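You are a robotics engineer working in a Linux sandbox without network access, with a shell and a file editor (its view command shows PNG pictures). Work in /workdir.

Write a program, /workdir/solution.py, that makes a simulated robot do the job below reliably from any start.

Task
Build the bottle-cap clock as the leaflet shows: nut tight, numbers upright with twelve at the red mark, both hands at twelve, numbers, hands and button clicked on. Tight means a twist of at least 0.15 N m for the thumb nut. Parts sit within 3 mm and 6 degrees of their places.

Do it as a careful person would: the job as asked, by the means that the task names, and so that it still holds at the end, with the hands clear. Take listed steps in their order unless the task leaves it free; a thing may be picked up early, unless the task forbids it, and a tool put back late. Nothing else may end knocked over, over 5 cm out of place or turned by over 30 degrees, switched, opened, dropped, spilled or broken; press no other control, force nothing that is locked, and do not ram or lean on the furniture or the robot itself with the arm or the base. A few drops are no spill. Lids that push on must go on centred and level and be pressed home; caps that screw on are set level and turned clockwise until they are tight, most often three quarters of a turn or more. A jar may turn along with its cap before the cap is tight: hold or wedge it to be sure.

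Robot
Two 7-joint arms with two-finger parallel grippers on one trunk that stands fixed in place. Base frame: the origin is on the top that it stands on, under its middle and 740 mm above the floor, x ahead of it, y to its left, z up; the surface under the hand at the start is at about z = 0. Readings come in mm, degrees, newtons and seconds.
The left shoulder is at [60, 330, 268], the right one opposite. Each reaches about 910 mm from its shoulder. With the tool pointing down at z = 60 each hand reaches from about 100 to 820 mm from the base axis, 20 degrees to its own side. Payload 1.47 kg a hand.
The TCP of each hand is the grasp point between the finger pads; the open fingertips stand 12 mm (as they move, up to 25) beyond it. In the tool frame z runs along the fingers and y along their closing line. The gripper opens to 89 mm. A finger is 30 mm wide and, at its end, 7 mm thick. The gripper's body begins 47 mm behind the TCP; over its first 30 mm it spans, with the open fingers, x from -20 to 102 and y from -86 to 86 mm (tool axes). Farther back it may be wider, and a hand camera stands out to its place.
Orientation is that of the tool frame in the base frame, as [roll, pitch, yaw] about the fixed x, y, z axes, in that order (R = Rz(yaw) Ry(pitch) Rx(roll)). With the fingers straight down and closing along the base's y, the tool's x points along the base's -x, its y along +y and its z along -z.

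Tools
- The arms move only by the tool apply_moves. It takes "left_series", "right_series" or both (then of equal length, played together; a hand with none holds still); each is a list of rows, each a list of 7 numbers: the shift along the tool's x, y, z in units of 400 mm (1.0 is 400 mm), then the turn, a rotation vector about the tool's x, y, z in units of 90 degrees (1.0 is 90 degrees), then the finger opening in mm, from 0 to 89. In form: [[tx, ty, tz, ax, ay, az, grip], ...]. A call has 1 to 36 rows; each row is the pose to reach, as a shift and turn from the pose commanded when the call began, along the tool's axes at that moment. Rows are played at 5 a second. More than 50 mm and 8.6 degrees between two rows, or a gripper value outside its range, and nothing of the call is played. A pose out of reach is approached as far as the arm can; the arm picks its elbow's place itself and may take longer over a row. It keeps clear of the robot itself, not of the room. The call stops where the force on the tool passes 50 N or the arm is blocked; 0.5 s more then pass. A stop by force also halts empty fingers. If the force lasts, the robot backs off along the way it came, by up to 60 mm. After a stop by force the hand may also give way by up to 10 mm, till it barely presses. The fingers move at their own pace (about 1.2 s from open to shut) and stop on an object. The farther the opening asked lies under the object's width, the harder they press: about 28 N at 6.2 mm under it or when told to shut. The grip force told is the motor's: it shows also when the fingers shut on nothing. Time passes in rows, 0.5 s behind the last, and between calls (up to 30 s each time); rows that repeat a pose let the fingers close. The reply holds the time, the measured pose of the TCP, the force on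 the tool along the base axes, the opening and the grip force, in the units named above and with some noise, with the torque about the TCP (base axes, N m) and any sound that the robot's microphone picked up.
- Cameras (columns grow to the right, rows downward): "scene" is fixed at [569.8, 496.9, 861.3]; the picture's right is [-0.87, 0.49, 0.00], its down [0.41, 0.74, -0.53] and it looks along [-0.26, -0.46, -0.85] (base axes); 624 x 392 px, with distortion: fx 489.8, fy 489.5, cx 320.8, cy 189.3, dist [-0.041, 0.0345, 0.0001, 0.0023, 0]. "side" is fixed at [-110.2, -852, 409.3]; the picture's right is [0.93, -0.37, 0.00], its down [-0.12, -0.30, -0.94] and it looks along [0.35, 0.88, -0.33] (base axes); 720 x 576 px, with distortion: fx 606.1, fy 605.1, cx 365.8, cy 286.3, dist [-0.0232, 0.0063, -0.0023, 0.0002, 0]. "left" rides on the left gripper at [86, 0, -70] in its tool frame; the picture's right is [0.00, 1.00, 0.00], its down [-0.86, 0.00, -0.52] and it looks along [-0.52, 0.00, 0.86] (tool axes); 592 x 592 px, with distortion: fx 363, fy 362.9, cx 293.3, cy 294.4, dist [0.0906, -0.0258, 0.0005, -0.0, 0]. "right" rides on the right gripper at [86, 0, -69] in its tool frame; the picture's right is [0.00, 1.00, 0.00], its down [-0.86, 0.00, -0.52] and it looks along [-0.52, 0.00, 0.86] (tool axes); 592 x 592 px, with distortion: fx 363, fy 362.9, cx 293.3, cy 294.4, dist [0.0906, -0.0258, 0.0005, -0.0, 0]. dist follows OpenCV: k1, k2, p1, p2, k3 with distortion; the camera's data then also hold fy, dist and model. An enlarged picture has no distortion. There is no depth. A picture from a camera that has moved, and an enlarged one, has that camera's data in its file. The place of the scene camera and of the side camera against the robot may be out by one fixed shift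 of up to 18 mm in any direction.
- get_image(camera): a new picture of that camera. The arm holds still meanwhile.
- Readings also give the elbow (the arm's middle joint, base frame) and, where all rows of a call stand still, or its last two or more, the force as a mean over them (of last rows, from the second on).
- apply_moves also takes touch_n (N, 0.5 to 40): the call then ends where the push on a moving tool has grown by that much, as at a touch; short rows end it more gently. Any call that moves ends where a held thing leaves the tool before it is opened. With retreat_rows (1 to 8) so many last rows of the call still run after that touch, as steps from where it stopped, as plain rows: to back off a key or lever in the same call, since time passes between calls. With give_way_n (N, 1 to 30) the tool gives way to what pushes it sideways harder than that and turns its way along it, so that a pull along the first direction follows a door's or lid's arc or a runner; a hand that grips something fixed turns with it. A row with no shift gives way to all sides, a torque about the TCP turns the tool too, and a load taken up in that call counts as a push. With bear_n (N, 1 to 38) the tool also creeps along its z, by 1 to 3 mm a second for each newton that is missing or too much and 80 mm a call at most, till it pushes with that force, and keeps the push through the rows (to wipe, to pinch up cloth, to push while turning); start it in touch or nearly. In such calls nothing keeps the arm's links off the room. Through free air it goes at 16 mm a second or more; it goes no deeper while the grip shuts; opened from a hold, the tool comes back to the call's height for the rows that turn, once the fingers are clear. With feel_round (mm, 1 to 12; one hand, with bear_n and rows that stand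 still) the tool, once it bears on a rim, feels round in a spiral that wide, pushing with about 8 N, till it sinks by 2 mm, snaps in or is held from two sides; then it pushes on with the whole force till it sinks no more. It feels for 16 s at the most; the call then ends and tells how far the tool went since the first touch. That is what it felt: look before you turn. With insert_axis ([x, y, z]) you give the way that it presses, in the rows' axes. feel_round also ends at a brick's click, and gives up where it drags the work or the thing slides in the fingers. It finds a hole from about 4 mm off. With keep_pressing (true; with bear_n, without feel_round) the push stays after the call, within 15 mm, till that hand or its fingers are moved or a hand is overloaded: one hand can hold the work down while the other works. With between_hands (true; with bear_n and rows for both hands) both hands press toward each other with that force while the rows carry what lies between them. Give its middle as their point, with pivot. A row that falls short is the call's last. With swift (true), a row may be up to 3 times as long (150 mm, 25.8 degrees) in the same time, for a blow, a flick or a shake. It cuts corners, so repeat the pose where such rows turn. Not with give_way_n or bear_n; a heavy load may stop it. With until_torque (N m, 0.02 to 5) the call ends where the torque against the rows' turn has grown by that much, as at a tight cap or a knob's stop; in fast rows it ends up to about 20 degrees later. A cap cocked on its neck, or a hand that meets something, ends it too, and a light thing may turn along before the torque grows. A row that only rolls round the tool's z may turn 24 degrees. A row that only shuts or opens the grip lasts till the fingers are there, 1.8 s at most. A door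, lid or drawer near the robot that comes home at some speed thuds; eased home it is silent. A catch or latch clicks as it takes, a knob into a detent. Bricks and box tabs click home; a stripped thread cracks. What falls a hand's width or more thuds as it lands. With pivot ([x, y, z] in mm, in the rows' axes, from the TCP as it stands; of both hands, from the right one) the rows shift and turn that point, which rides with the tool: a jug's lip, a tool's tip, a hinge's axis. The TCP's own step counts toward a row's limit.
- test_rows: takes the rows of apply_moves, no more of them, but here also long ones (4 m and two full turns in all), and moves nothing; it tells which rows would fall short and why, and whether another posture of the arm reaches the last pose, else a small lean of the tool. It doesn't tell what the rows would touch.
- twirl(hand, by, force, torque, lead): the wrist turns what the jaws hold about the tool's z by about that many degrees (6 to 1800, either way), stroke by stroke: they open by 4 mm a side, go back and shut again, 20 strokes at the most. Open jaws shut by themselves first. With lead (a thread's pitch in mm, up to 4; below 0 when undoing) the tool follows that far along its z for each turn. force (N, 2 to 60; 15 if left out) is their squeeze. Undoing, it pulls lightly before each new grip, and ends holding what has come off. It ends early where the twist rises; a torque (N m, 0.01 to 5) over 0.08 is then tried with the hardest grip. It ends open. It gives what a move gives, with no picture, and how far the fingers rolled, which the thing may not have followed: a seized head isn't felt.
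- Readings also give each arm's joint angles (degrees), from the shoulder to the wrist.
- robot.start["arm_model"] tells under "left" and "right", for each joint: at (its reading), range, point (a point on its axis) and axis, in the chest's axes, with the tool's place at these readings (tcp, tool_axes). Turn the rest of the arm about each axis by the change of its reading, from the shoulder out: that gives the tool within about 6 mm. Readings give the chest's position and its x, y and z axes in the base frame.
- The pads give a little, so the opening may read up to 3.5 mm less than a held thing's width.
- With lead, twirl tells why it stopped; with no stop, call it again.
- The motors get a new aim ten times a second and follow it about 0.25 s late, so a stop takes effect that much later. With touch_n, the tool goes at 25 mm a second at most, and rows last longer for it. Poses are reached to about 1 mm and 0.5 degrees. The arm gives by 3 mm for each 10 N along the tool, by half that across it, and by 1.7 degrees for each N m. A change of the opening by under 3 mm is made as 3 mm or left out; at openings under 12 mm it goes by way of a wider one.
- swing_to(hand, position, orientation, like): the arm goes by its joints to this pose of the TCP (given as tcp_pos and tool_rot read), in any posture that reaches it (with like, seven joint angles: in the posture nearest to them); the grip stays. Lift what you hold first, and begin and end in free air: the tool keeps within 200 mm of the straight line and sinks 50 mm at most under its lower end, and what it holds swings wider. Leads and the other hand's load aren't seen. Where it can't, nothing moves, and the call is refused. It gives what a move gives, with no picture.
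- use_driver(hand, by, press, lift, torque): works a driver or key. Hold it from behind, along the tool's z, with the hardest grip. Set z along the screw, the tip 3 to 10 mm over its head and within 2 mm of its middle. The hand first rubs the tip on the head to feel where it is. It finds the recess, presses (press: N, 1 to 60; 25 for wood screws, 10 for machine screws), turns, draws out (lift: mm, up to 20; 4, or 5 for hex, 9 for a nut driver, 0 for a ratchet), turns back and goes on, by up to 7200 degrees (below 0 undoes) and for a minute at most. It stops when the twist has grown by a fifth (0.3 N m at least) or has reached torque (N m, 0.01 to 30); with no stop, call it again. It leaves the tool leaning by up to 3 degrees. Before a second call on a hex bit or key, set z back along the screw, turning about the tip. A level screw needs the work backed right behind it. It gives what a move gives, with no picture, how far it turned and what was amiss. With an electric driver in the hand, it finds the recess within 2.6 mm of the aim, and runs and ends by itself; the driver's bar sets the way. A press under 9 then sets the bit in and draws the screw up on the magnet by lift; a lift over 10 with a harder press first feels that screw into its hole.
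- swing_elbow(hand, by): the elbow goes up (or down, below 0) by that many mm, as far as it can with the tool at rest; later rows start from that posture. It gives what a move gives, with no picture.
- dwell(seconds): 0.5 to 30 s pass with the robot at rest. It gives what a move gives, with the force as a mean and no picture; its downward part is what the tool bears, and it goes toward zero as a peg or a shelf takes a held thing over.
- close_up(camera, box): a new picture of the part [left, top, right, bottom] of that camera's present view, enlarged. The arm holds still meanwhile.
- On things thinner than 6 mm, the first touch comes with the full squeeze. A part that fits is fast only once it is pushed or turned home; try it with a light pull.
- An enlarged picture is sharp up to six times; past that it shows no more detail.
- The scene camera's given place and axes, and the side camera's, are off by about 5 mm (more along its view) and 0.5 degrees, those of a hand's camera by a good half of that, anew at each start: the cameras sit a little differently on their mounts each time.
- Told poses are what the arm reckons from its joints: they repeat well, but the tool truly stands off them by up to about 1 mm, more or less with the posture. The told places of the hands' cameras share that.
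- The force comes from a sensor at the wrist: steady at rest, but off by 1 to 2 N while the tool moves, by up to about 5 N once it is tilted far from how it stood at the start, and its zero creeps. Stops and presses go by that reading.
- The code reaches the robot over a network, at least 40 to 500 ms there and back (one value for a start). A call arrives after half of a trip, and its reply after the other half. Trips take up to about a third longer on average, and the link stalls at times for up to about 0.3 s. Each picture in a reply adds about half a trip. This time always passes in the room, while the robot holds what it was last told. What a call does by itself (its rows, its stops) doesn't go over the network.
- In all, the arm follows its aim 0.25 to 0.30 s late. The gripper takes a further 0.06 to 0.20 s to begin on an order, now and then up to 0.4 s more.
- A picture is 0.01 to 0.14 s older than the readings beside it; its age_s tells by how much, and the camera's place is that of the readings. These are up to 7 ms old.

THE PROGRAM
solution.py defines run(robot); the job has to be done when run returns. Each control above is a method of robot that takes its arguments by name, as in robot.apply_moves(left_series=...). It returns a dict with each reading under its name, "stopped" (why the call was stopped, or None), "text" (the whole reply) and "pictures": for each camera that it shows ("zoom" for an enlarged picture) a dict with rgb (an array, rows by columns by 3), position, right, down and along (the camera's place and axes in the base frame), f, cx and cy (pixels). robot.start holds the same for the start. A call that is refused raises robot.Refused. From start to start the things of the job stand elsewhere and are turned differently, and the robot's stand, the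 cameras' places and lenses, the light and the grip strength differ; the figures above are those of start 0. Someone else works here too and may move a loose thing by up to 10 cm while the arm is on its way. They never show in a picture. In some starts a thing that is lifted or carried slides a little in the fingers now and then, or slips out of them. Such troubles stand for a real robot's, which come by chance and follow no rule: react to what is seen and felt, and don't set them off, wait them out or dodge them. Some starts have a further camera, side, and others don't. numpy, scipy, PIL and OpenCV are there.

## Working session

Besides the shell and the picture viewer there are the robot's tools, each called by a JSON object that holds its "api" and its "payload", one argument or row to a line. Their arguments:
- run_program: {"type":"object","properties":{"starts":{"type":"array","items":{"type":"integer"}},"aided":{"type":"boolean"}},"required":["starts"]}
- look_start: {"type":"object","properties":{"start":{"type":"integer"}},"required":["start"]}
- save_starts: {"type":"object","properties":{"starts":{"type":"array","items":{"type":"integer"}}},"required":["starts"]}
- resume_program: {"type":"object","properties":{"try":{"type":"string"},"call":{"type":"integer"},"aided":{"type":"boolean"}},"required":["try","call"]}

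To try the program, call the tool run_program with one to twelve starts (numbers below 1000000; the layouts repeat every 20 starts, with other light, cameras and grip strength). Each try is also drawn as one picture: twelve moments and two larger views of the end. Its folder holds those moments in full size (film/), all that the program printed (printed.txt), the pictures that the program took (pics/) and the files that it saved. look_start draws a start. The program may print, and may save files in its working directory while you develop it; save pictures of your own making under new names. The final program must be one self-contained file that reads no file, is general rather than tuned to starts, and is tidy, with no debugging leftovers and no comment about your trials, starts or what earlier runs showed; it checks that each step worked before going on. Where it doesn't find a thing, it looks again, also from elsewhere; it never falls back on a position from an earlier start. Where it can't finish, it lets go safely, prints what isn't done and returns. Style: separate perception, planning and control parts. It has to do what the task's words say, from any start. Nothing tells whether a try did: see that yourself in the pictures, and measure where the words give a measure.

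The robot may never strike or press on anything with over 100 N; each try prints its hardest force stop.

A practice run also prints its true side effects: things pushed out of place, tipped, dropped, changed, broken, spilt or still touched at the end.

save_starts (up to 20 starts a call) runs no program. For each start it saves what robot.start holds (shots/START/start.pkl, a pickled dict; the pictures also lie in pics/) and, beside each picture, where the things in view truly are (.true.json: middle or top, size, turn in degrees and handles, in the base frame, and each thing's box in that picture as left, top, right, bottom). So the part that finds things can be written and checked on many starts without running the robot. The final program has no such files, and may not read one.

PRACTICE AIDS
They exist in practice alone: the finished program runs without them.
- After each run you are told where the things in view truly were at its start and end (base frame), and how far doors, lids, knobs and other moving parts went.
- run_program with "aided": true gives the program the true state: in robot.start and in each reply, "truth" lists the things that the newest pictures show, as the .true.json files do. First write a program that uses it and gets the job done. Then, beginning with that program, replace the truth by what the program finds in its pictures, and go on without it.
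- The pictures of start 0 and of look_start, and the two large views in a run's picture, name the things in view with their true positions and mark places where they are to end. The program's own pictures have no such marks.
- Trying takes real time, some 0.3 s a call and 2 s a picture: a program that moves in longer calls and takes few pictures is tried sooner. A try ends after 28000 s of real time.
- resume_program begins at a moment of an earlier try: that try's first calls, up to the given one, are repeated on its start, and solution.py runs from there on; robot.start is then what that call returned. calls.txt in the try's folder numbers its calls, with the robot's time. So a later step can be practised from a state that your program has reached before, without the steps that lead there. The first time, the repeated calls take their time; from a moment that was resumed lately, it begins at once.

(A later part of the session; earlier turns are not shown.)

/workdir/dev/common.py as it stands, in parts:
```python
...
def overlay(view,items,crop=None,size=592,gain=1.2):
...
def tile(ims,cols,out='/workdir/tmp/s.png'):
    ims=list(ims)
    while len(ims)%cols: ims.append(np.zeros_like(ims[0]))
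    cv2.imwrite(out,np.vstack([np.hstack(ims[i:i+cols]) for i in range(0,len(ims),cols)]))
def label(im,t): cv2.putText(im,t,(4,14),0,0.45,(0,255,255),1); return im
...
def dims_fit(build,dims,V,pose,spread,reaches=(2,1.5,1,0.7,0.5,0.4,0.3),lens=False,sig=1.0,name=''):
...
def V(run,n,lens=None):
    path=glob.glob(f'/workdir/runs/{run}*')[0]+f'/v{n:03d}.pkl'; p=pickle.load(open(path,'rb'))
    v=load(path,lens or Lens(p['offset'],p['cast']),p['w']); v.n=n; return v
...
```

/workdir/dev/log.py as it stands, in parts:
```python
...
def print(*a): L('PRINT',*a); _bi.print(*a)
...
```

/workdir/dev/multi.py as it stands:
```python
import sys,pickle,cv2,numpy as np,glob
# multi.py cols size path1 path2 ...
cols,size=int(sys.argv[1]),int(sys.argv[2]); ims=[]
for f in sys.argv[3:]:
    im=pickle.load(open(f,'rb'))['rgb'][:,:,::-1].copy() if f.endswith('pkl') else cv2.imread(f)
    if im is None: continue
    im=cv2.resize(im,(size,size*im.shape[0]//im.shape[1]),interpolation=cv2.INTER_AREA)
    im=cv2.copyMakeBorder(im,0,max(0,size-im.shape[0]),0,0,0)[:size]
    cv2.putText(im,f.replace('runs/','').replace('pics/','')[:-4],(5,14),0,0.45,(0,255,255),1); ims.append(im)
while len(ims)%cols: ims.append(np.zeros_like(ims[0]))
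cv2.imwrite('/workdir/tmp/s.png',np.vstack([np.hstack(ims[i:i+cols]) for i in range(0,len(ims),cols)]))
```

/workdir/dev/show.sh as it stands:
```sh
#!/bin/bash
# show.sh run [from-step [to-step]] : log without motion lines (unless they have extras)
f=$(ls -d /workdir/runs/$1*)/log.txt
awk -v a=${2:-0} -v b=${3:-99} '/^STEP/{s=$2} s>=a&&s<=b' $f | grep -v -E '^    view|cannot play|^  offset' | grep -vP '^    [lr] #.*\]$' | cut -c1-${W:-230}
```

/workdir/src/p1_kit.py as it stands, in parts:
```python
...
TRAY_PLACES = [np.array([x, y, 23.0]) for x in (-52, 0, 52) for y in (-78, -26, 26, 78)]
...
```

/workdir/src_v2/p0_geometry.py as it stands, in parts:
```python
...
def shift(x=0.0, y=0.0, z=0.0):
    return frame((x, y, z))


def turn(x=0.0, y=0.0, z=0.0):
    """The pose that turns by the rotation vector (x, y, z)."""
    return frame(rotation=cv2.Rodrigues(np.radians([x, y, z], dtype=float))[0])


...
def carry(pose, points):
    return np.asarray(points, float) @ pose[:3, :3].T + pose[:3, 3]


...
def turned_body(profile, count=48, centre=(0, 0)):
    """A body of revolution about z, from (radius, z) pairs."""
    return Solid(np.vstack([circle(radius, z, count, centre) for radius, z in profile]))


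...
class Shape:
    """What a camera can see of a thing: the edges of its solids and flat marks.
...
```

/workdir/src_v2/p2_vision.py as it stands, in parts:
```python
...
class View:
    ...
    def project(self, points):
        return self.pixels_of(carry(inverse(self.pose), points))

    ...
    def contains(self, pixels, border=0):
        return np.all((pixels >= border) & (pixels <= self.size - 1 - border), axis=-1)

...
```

View /workdir/tmp/s.png

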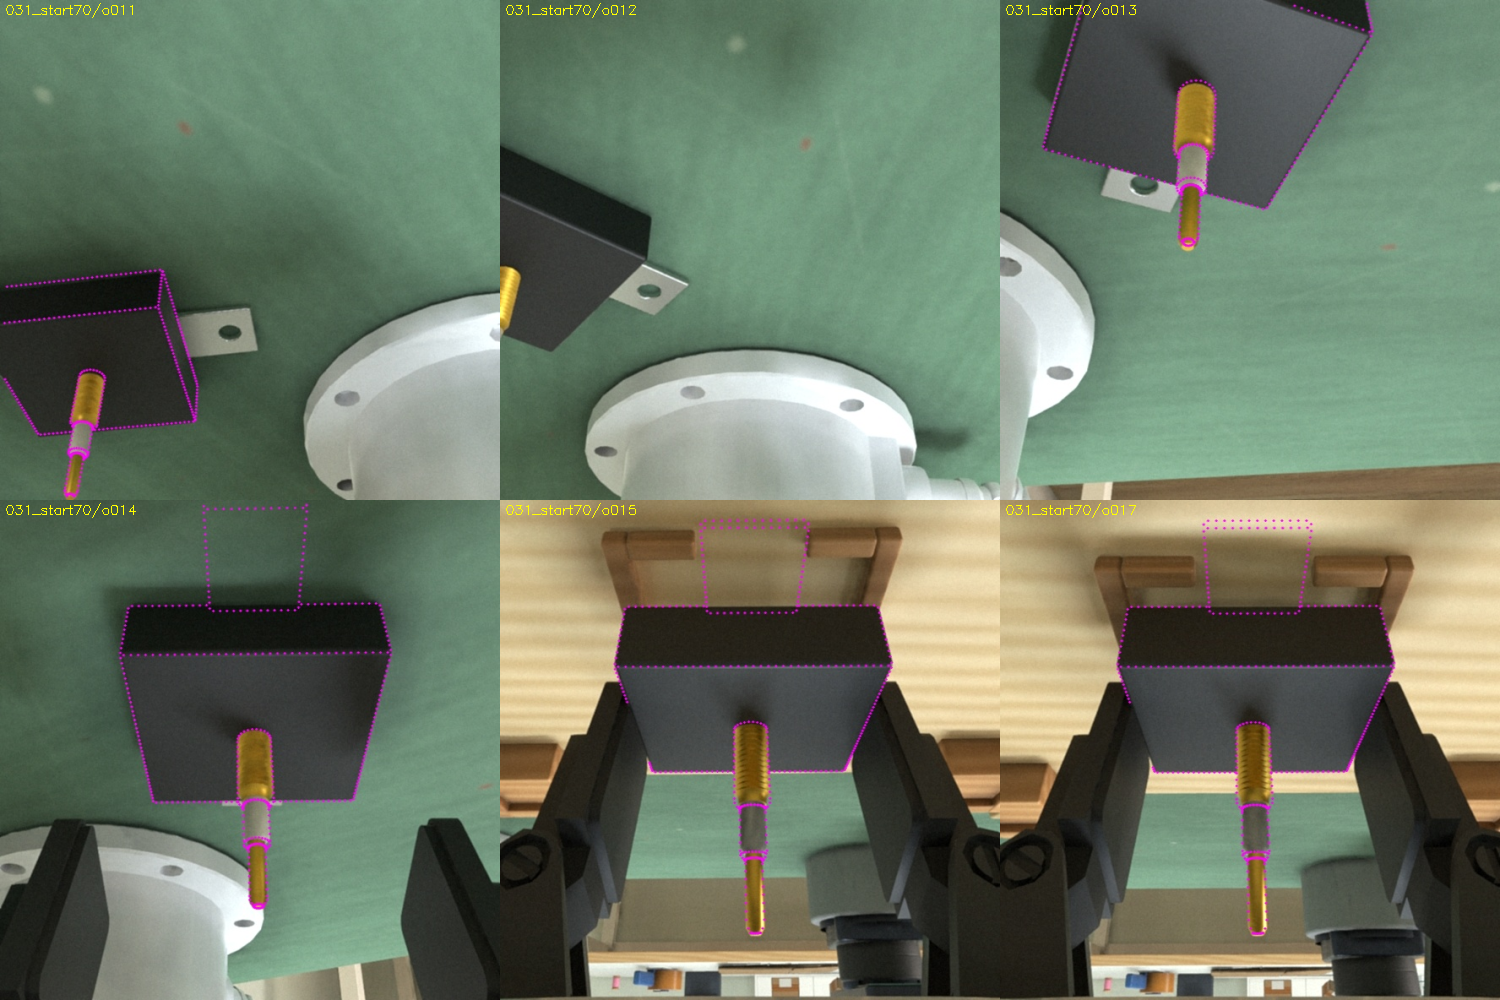

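```bash
cd /workdir && grep -l "left the tool" runs/*/log.txt; for f in $(grep -l "left the tool" runs/*/log.txt | grep -v '02[012]_start5\|019_'); do echo == $f; grep -B5 -A1 "left the tool" $f | grep -v 'view\|agree' | cut -c1-210; done
```

```text
runs/021_start5/log.txt
runs/023_start24/log.txt
runs/031_start63/log.txt
runs/031_start76/log.txt
== runs/023_start24/log.txt
PRINT Setback: the board does not show where it was.
 > let_go
    r #467 961.6 [262.4, 98.7, 72.8, 59.5, 0.2] w 30.8 F [-0.2, 0.4, -1.1]
    r #468 962.8 [262.7, 99.3, 100.6, 59.9, 0.1] w 22.8 F [-0.5, 0.2, 0.3] stopped in row 3 (right hand): the held thing left the tool; the commanded pose is now the measured one
PRINT Setback: the right arm did not get to its goal: stopped in row 3 (right hand): the held thing left the tool; the commanded pose is now the measured one.
 > let_go
--
PRINT Setback: the board does not show where it was.
 > let_go
    r #503 1014.0 [262.6, 99.8, 73.8, 74.9, 0.1] w 30.4 F [-0.1, 0.3, -1.3]
    r #504 1015.3 [262.6, 100.0, 99.8, 74.8, 0.3] w 24.0 F [-0.6, 0.2, 0.1] stopped in row 3 (right hand): the held thing left the tool; the commanded pose is now the measured one
PRINT Setback: the right arm did not get to its goal: stopped in row 3 (right hand): the held thing left the tool; the commanded pose is now the measured one.
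 > let_go
== runs/031_start63/log.txt
    r #330 686.1 [177.1, -74.3, 57.7, 75.7, 0.1] w 39.6 F [0.1, -0.3, 0.6]
    r #331 687.9 [176.7, -74.6, 45.1, 75.8, 0.1] w 39.6 F [0.0, 0.1, 0.8]
    r #332 690.1 [176.9, -74.5, 45.2, 75.4, 0.1] w 32.0 F [0.1, -0.1, 1.1]
    r #333 691.5 [176.9, -74.6, 59.5, 75.4, 0.1] w 32.0 F [-0.1, -0.2, 0.7]
 > insert cap 12
    r #335 693.7 [225.9, -13.5, 63.2, 64.7, 0.1] w 22.8 F [0.0, -0.4, 0.8] stopped in row 5 (right hand): the held thing left the tool; the commanded pose is now the measured one
PRINT Setback: the right arm was stopped in row 5 (right hand): the held thing left the tool.
 > let_go
== runs/031_start76/log.txt
    l #50 92.2 [48.7, 217.7, 53.4, -62.7, 30.0] w 63.9 F [0.4, -1.8, -0.6]
    l #51 94.2 [48.7, 217.9, 33.0, -62.6, 30.0] w 63.9 F [0.4, -2.1, -0.5]
    l #52 96.2 [48.7, 217.9, 33.1, -62.6, 30.0] w 56.1 F [0.4, -2.0, -0.2]
    l #53 97.5 [48.8, 218.2, 46.5, -62.6, 30.0] w 56.1 F [0.5, -2.2, -1.0]
 > insert movement
    l #55 99.7 [109.8, 134.8, 44.0, -72.6, 22.8] w 48.4 F [0.8, -1.8, -0.2] stopped in row 7 (left hand): the held thing left the tool; the commanded pose is now the measured one
PRINT Setback: the left arm was stopped in row 7 (left hand): the held thing left the tool.
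 > let_go
```

```bash
cd /workdir && W=170 dev/show.sh 031_start63 6 6 | head -40; ls runs/031_start63/v*.pkl | wc -l
```

```text
STEP 6 cap 12 after call 324 real 424
  plan cap 12 R grasp [176.7, -74.7, 45.6, 77.3, 0.0] to [426.0, 150.6, 59.7, 30.5, 0.0] part [426.03, 150.6, 37.1, 0.48, 0.04] room 8.0 hold [-0.0, -0.0, 22.59] cpu 0.38
 > take cap 12
  refine cap 12 v [77] [176.65, -74.43, 23.13, 45.45, 0.0] d [0.19, 0.22, 0.13, 0.0, 0.0, -1.89] shown 1.0
 > insert cap 12
    r #335 693.7 [225.9, -13.5, 63.2, 64.7, 0.1] w 22.8 F [0.0, -0.4, 0.8] stopped in row 5 (right hand): the held thing left the tool; the commanded pose is now the meas
PRINT Setback: the right arm was stopped in row 5 (right hand): the held thing left the tool.
 > let_go
 > search cap 12
 > locate cap 12 [219.84, -16.66, 14.0]
  blobs cap 12 [80, 79, 81] None cpu 1.33
  blobs cap 12 [80, 79] None cpu 0.99
 > locate cap 12 [173.06, -24.34, 14.0]
  blobs cap 12 [83, 82] None cpu 0.88
 > locate cap 12 [217.32, -21.77, 14.0]
  blobs cap 12 [87, 88, 86] None cpu 1.4
  blobs cap 12 [87, 88] None cpu 0.95
 > locate cap 12 [221.05, -15.94, 14.0]
  blobs cap 12 [92, 93, 91] None cpu 1.31
  blobs cap 12 [92, 93] None cpu 0.93
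 > locate cap 12 [174.79, -22.96, 14.0]
  blobs cap 12 [95, 96] None cpu 0.89
 > locate cap 12 [223.89, -16.93, 14.0]
  blobs cap 12 [101, 102, 100] None cpu 1.25
  blobs cap 12 [101, 102] None cpu 0.87
 > locate cap 12 [224.55, -12.12, 14.0]
  blobs cap 12 [107, 109, 108] None cpu 1.28
  blobs cap 12 [107, 109] None cpu 0.86
 > locate cap 12 [172.9, -25.96, 14.0]
  blobs cap 12 [112, 111, 110] None cpu 1.17
  blobs cap 12 [112, 111] None cpu 0.88
PRINT Giving up: the cap 12 is nowhere to be seen.
 > let_go
PRINT Not fitted: cap 12, cap 3, cap 6, cap 9, cap 1, cap 4, cap 7, cap 10, cap 2, cap 5, cap 8, cap 11, hour hand, minute hand, button.
real 562.78 calls 473 views 112
112
```

```bash
cd /workdir && grep -B6 "left the tool" runs/021_start5/log.txt | grep -v 'view\|agree' | cut -c1-200 | head -12; python3 dev/multi.py 3 500 runs/031_start63/o0{79,80,81,86,87,88}.jpg
```

```text
  refine hour hand v [28] [410.03, -317.56, 10.11, -85.95, 0.0] d [-0.52, 0.65, 0.29, 0.0, 0.0, 0.01] shown 0.98
    r #555 1156.4 [410.1, -317.6, 54.0, -85.9, 0.1] w 22.9 F [0.0, 0.0, 0.1]
    r #556 1158.6 [410.2, -317.6, 37.5, -85.9, 0.0] w 22.9 F [0.0, 0.3, 0.4]
    r #557 1160.4 [410.1, -317.5, 37.6, -85.9, 0.1] w 14.9 F [0.0, -0.1, 0.5]
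    r #558 1162.3 [409.6, -317.7, 72.1, -85.9, 0.1] w 14.9 F [0.2, 0.4, -0.1]
 > insert hour hand
    r #560 1165.5 [392.2, -139.5, 106.6, -30.3, 0.3] w 7.1 F [0.2, 0.1, 0.4] stopped in row 10 (right hand): the held thing left the tool; the commanded pose is now the measured one
PRINT Setback: the right arm did not get to its goal: stopped in row 10 (right hand): the held thing left the tool; the commanded pose is now the measured one.
```

View /workdir/tmp/s.png

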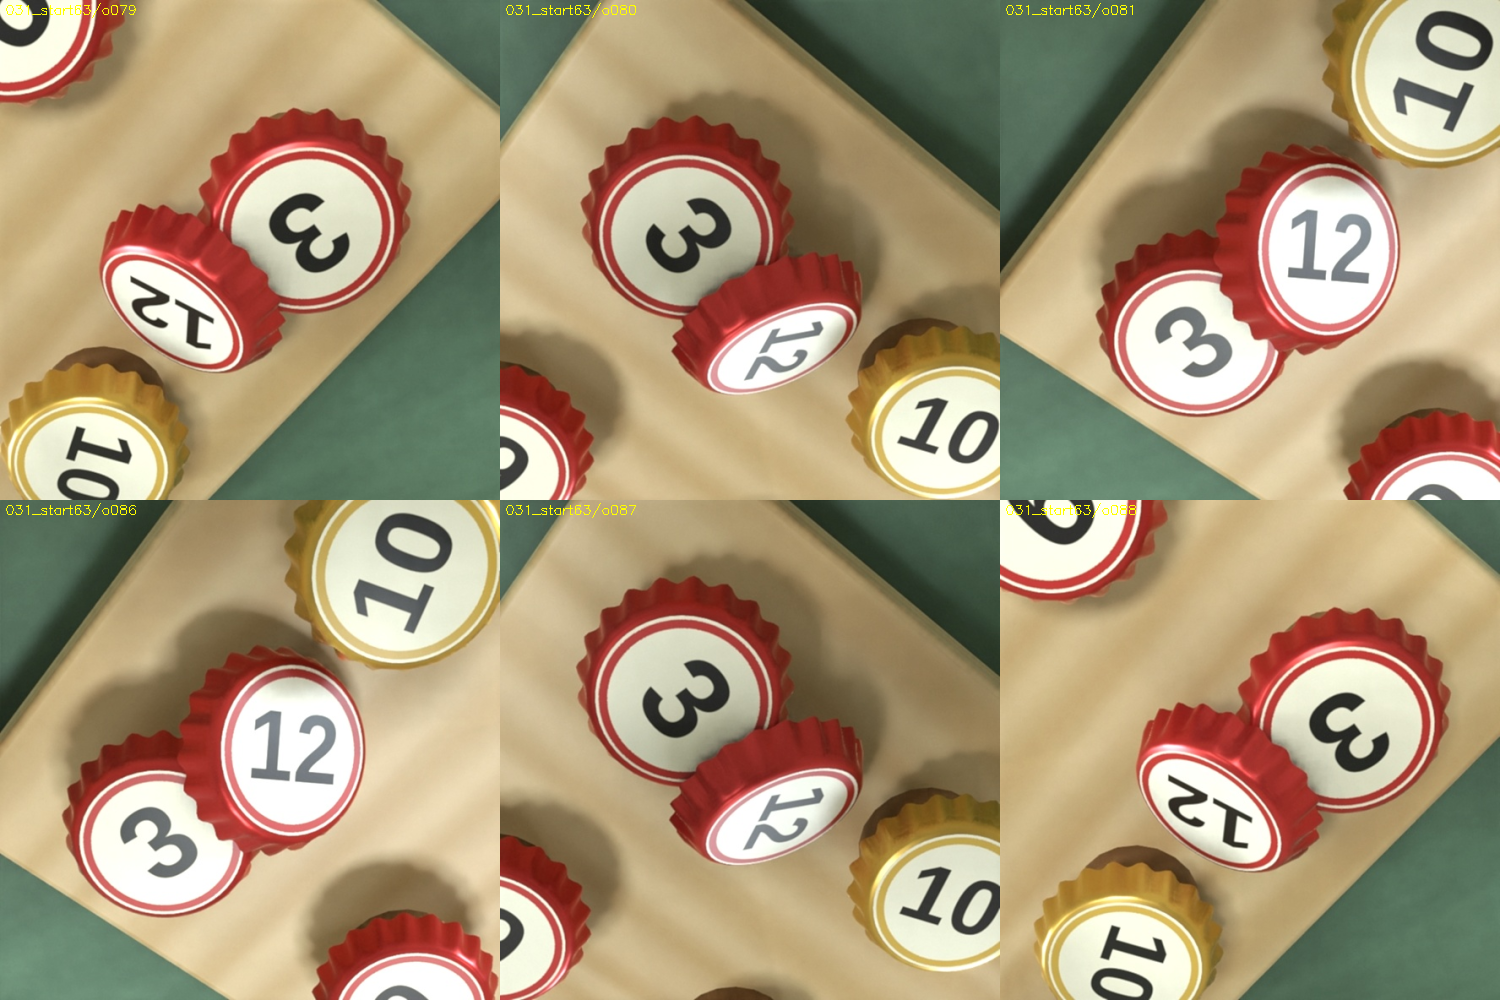

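```bash
cd /workdir && cp -r src src_v3 && python3 - <<'E'
exec(open('dev/common.py').read())
import re
log=open('runs/031_start69/log.txt').read()
print(re.findall(r'tray \[.*?\]',log))
for m in re.findall(r'> take cap (\d+)\n(?:.*\n){1,6}?  refine cap \d+ v \[(\d+)\]',log): print(m,end=' ')
E
ls runs/031_start69/v*.pkl | wc -l; grep -n "search\|view" runs/031_start69/log.txt | tail -12
```

```text
['tray [187.89, -46.76, 0.0, 30.61, 0.0]', 'tray [189.07, -45.11, 0.0, 30.54, 0.0]']
('12', '71') ('3', '76') ('6', '81') ('9', '86') ('1', '91') ('4', '96') ('7', '101') ('10', '106') ('2', '116') ('5', '121') ('8', '126') ('11', '131') 170
961:    view 160 r #733
963:    view 161 r #736
968:    view 162 r #742
972:    view 163 r #746
978:    view 164 l #752
982:    view 165 l #756
988:    view 166 r #762
990:    view 167 r #765
993:    view 168 r #768
995:    view 169 r #771
997:    view 170 r #774
1010:real 840.8 calls 783 views 170
```

```bash
cd /workdir && grep -n -A12 "STEP 19" runs/031_start69/log.txt | head -5; grep "search\|locate\|large" runs/031_start69/log.txt | tail; python3 - <<'E'
exec(open('dev/common.py').read())
tray=shift(189.07,-45.11)@turn(z=30.54)
posts=Shape([turned_body([(12,12),(12,28)],24,p[:2]) for p in TRAY_PLACES])
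ims=[]
for n in range(140,171):
    v=V('031_start69',n); px=v.project(carry(tray,TRAY_PLACES))
    if v.contains(px).sum()>=3: ims.append(label(overlay(v,[(posts,tray)],size=500),str(n)))
print(len(ims)); tile(ims[:6],3)
E
```

```text
 > locate nut [533.8, 86.89, 4.0]
 > locate hour hand [445.82, -118.03, 12.0]
 > locate minute hand [552.85, -124.93, 4.0]
 > locate button [378.62, -242.13, 4.0]
 > search hour hand
 > locate hour hand [161.51, 63.48, 14.0]
 > locate hour hand [454.31, -748.64, 4.0]
 > locate hour hand [173.55, -722.87, 4.0]
 > locate hour hand [233.82, -683.78, 4.0]
 > locate hour hand [562.18, -684.57, 4.0]
9
```

View /workdir/tmp/s.png

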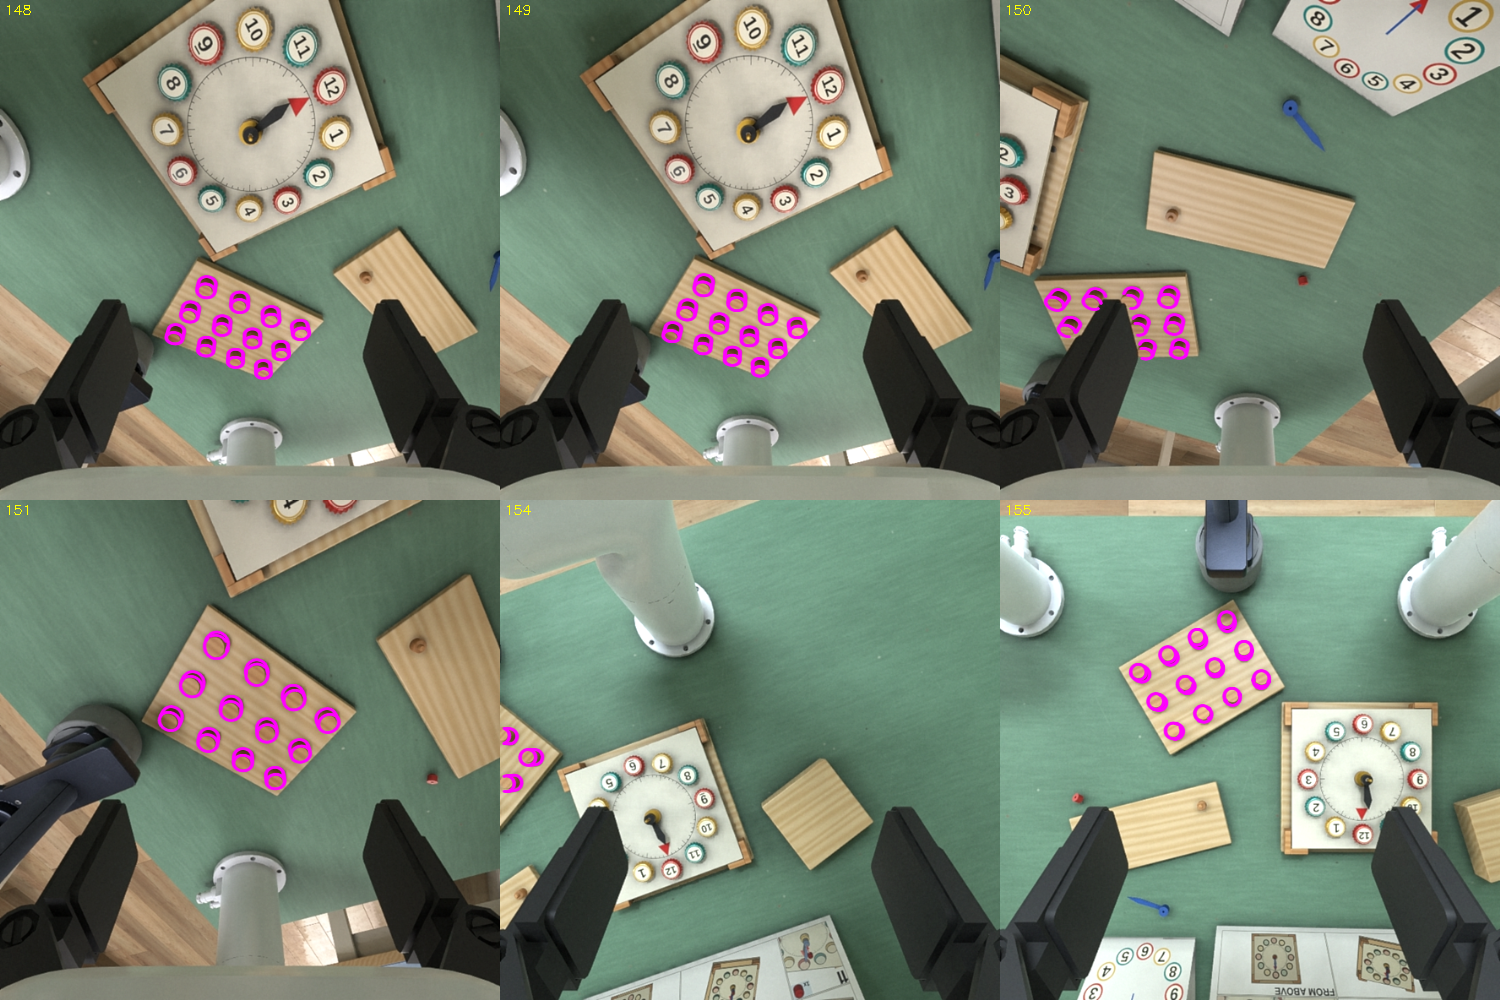

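```bash
cd /workdir && python3 - <<'E'
exec(open('dev/common.py').read())
tray=shift(189.07,-45.11)@turn(z=30.54)
def build(r=12,top=28): return Shape([turned_body([(r,12),(r,top)],24,p[:2]) for p in TRAY_PLACES])
Vs=[V('031_start69',n) for n in (152,153,151,155)]
S,pose=dims_fit(build,dict(r=12.,top=28.),Vs,tray,(2,2,0.1,0,0,1),reaches=(3,2,1.5,1,0.7,0.5),sig=2)
tile([overlay(v,[(S,pose)],size=600) for v in Vs[:2]],2)
E
```

```text
 [187.78 -44.88  -0.34   0.     0.    30.51] {'r': 10.9, 'top': 27.25} agree 0.79 
```

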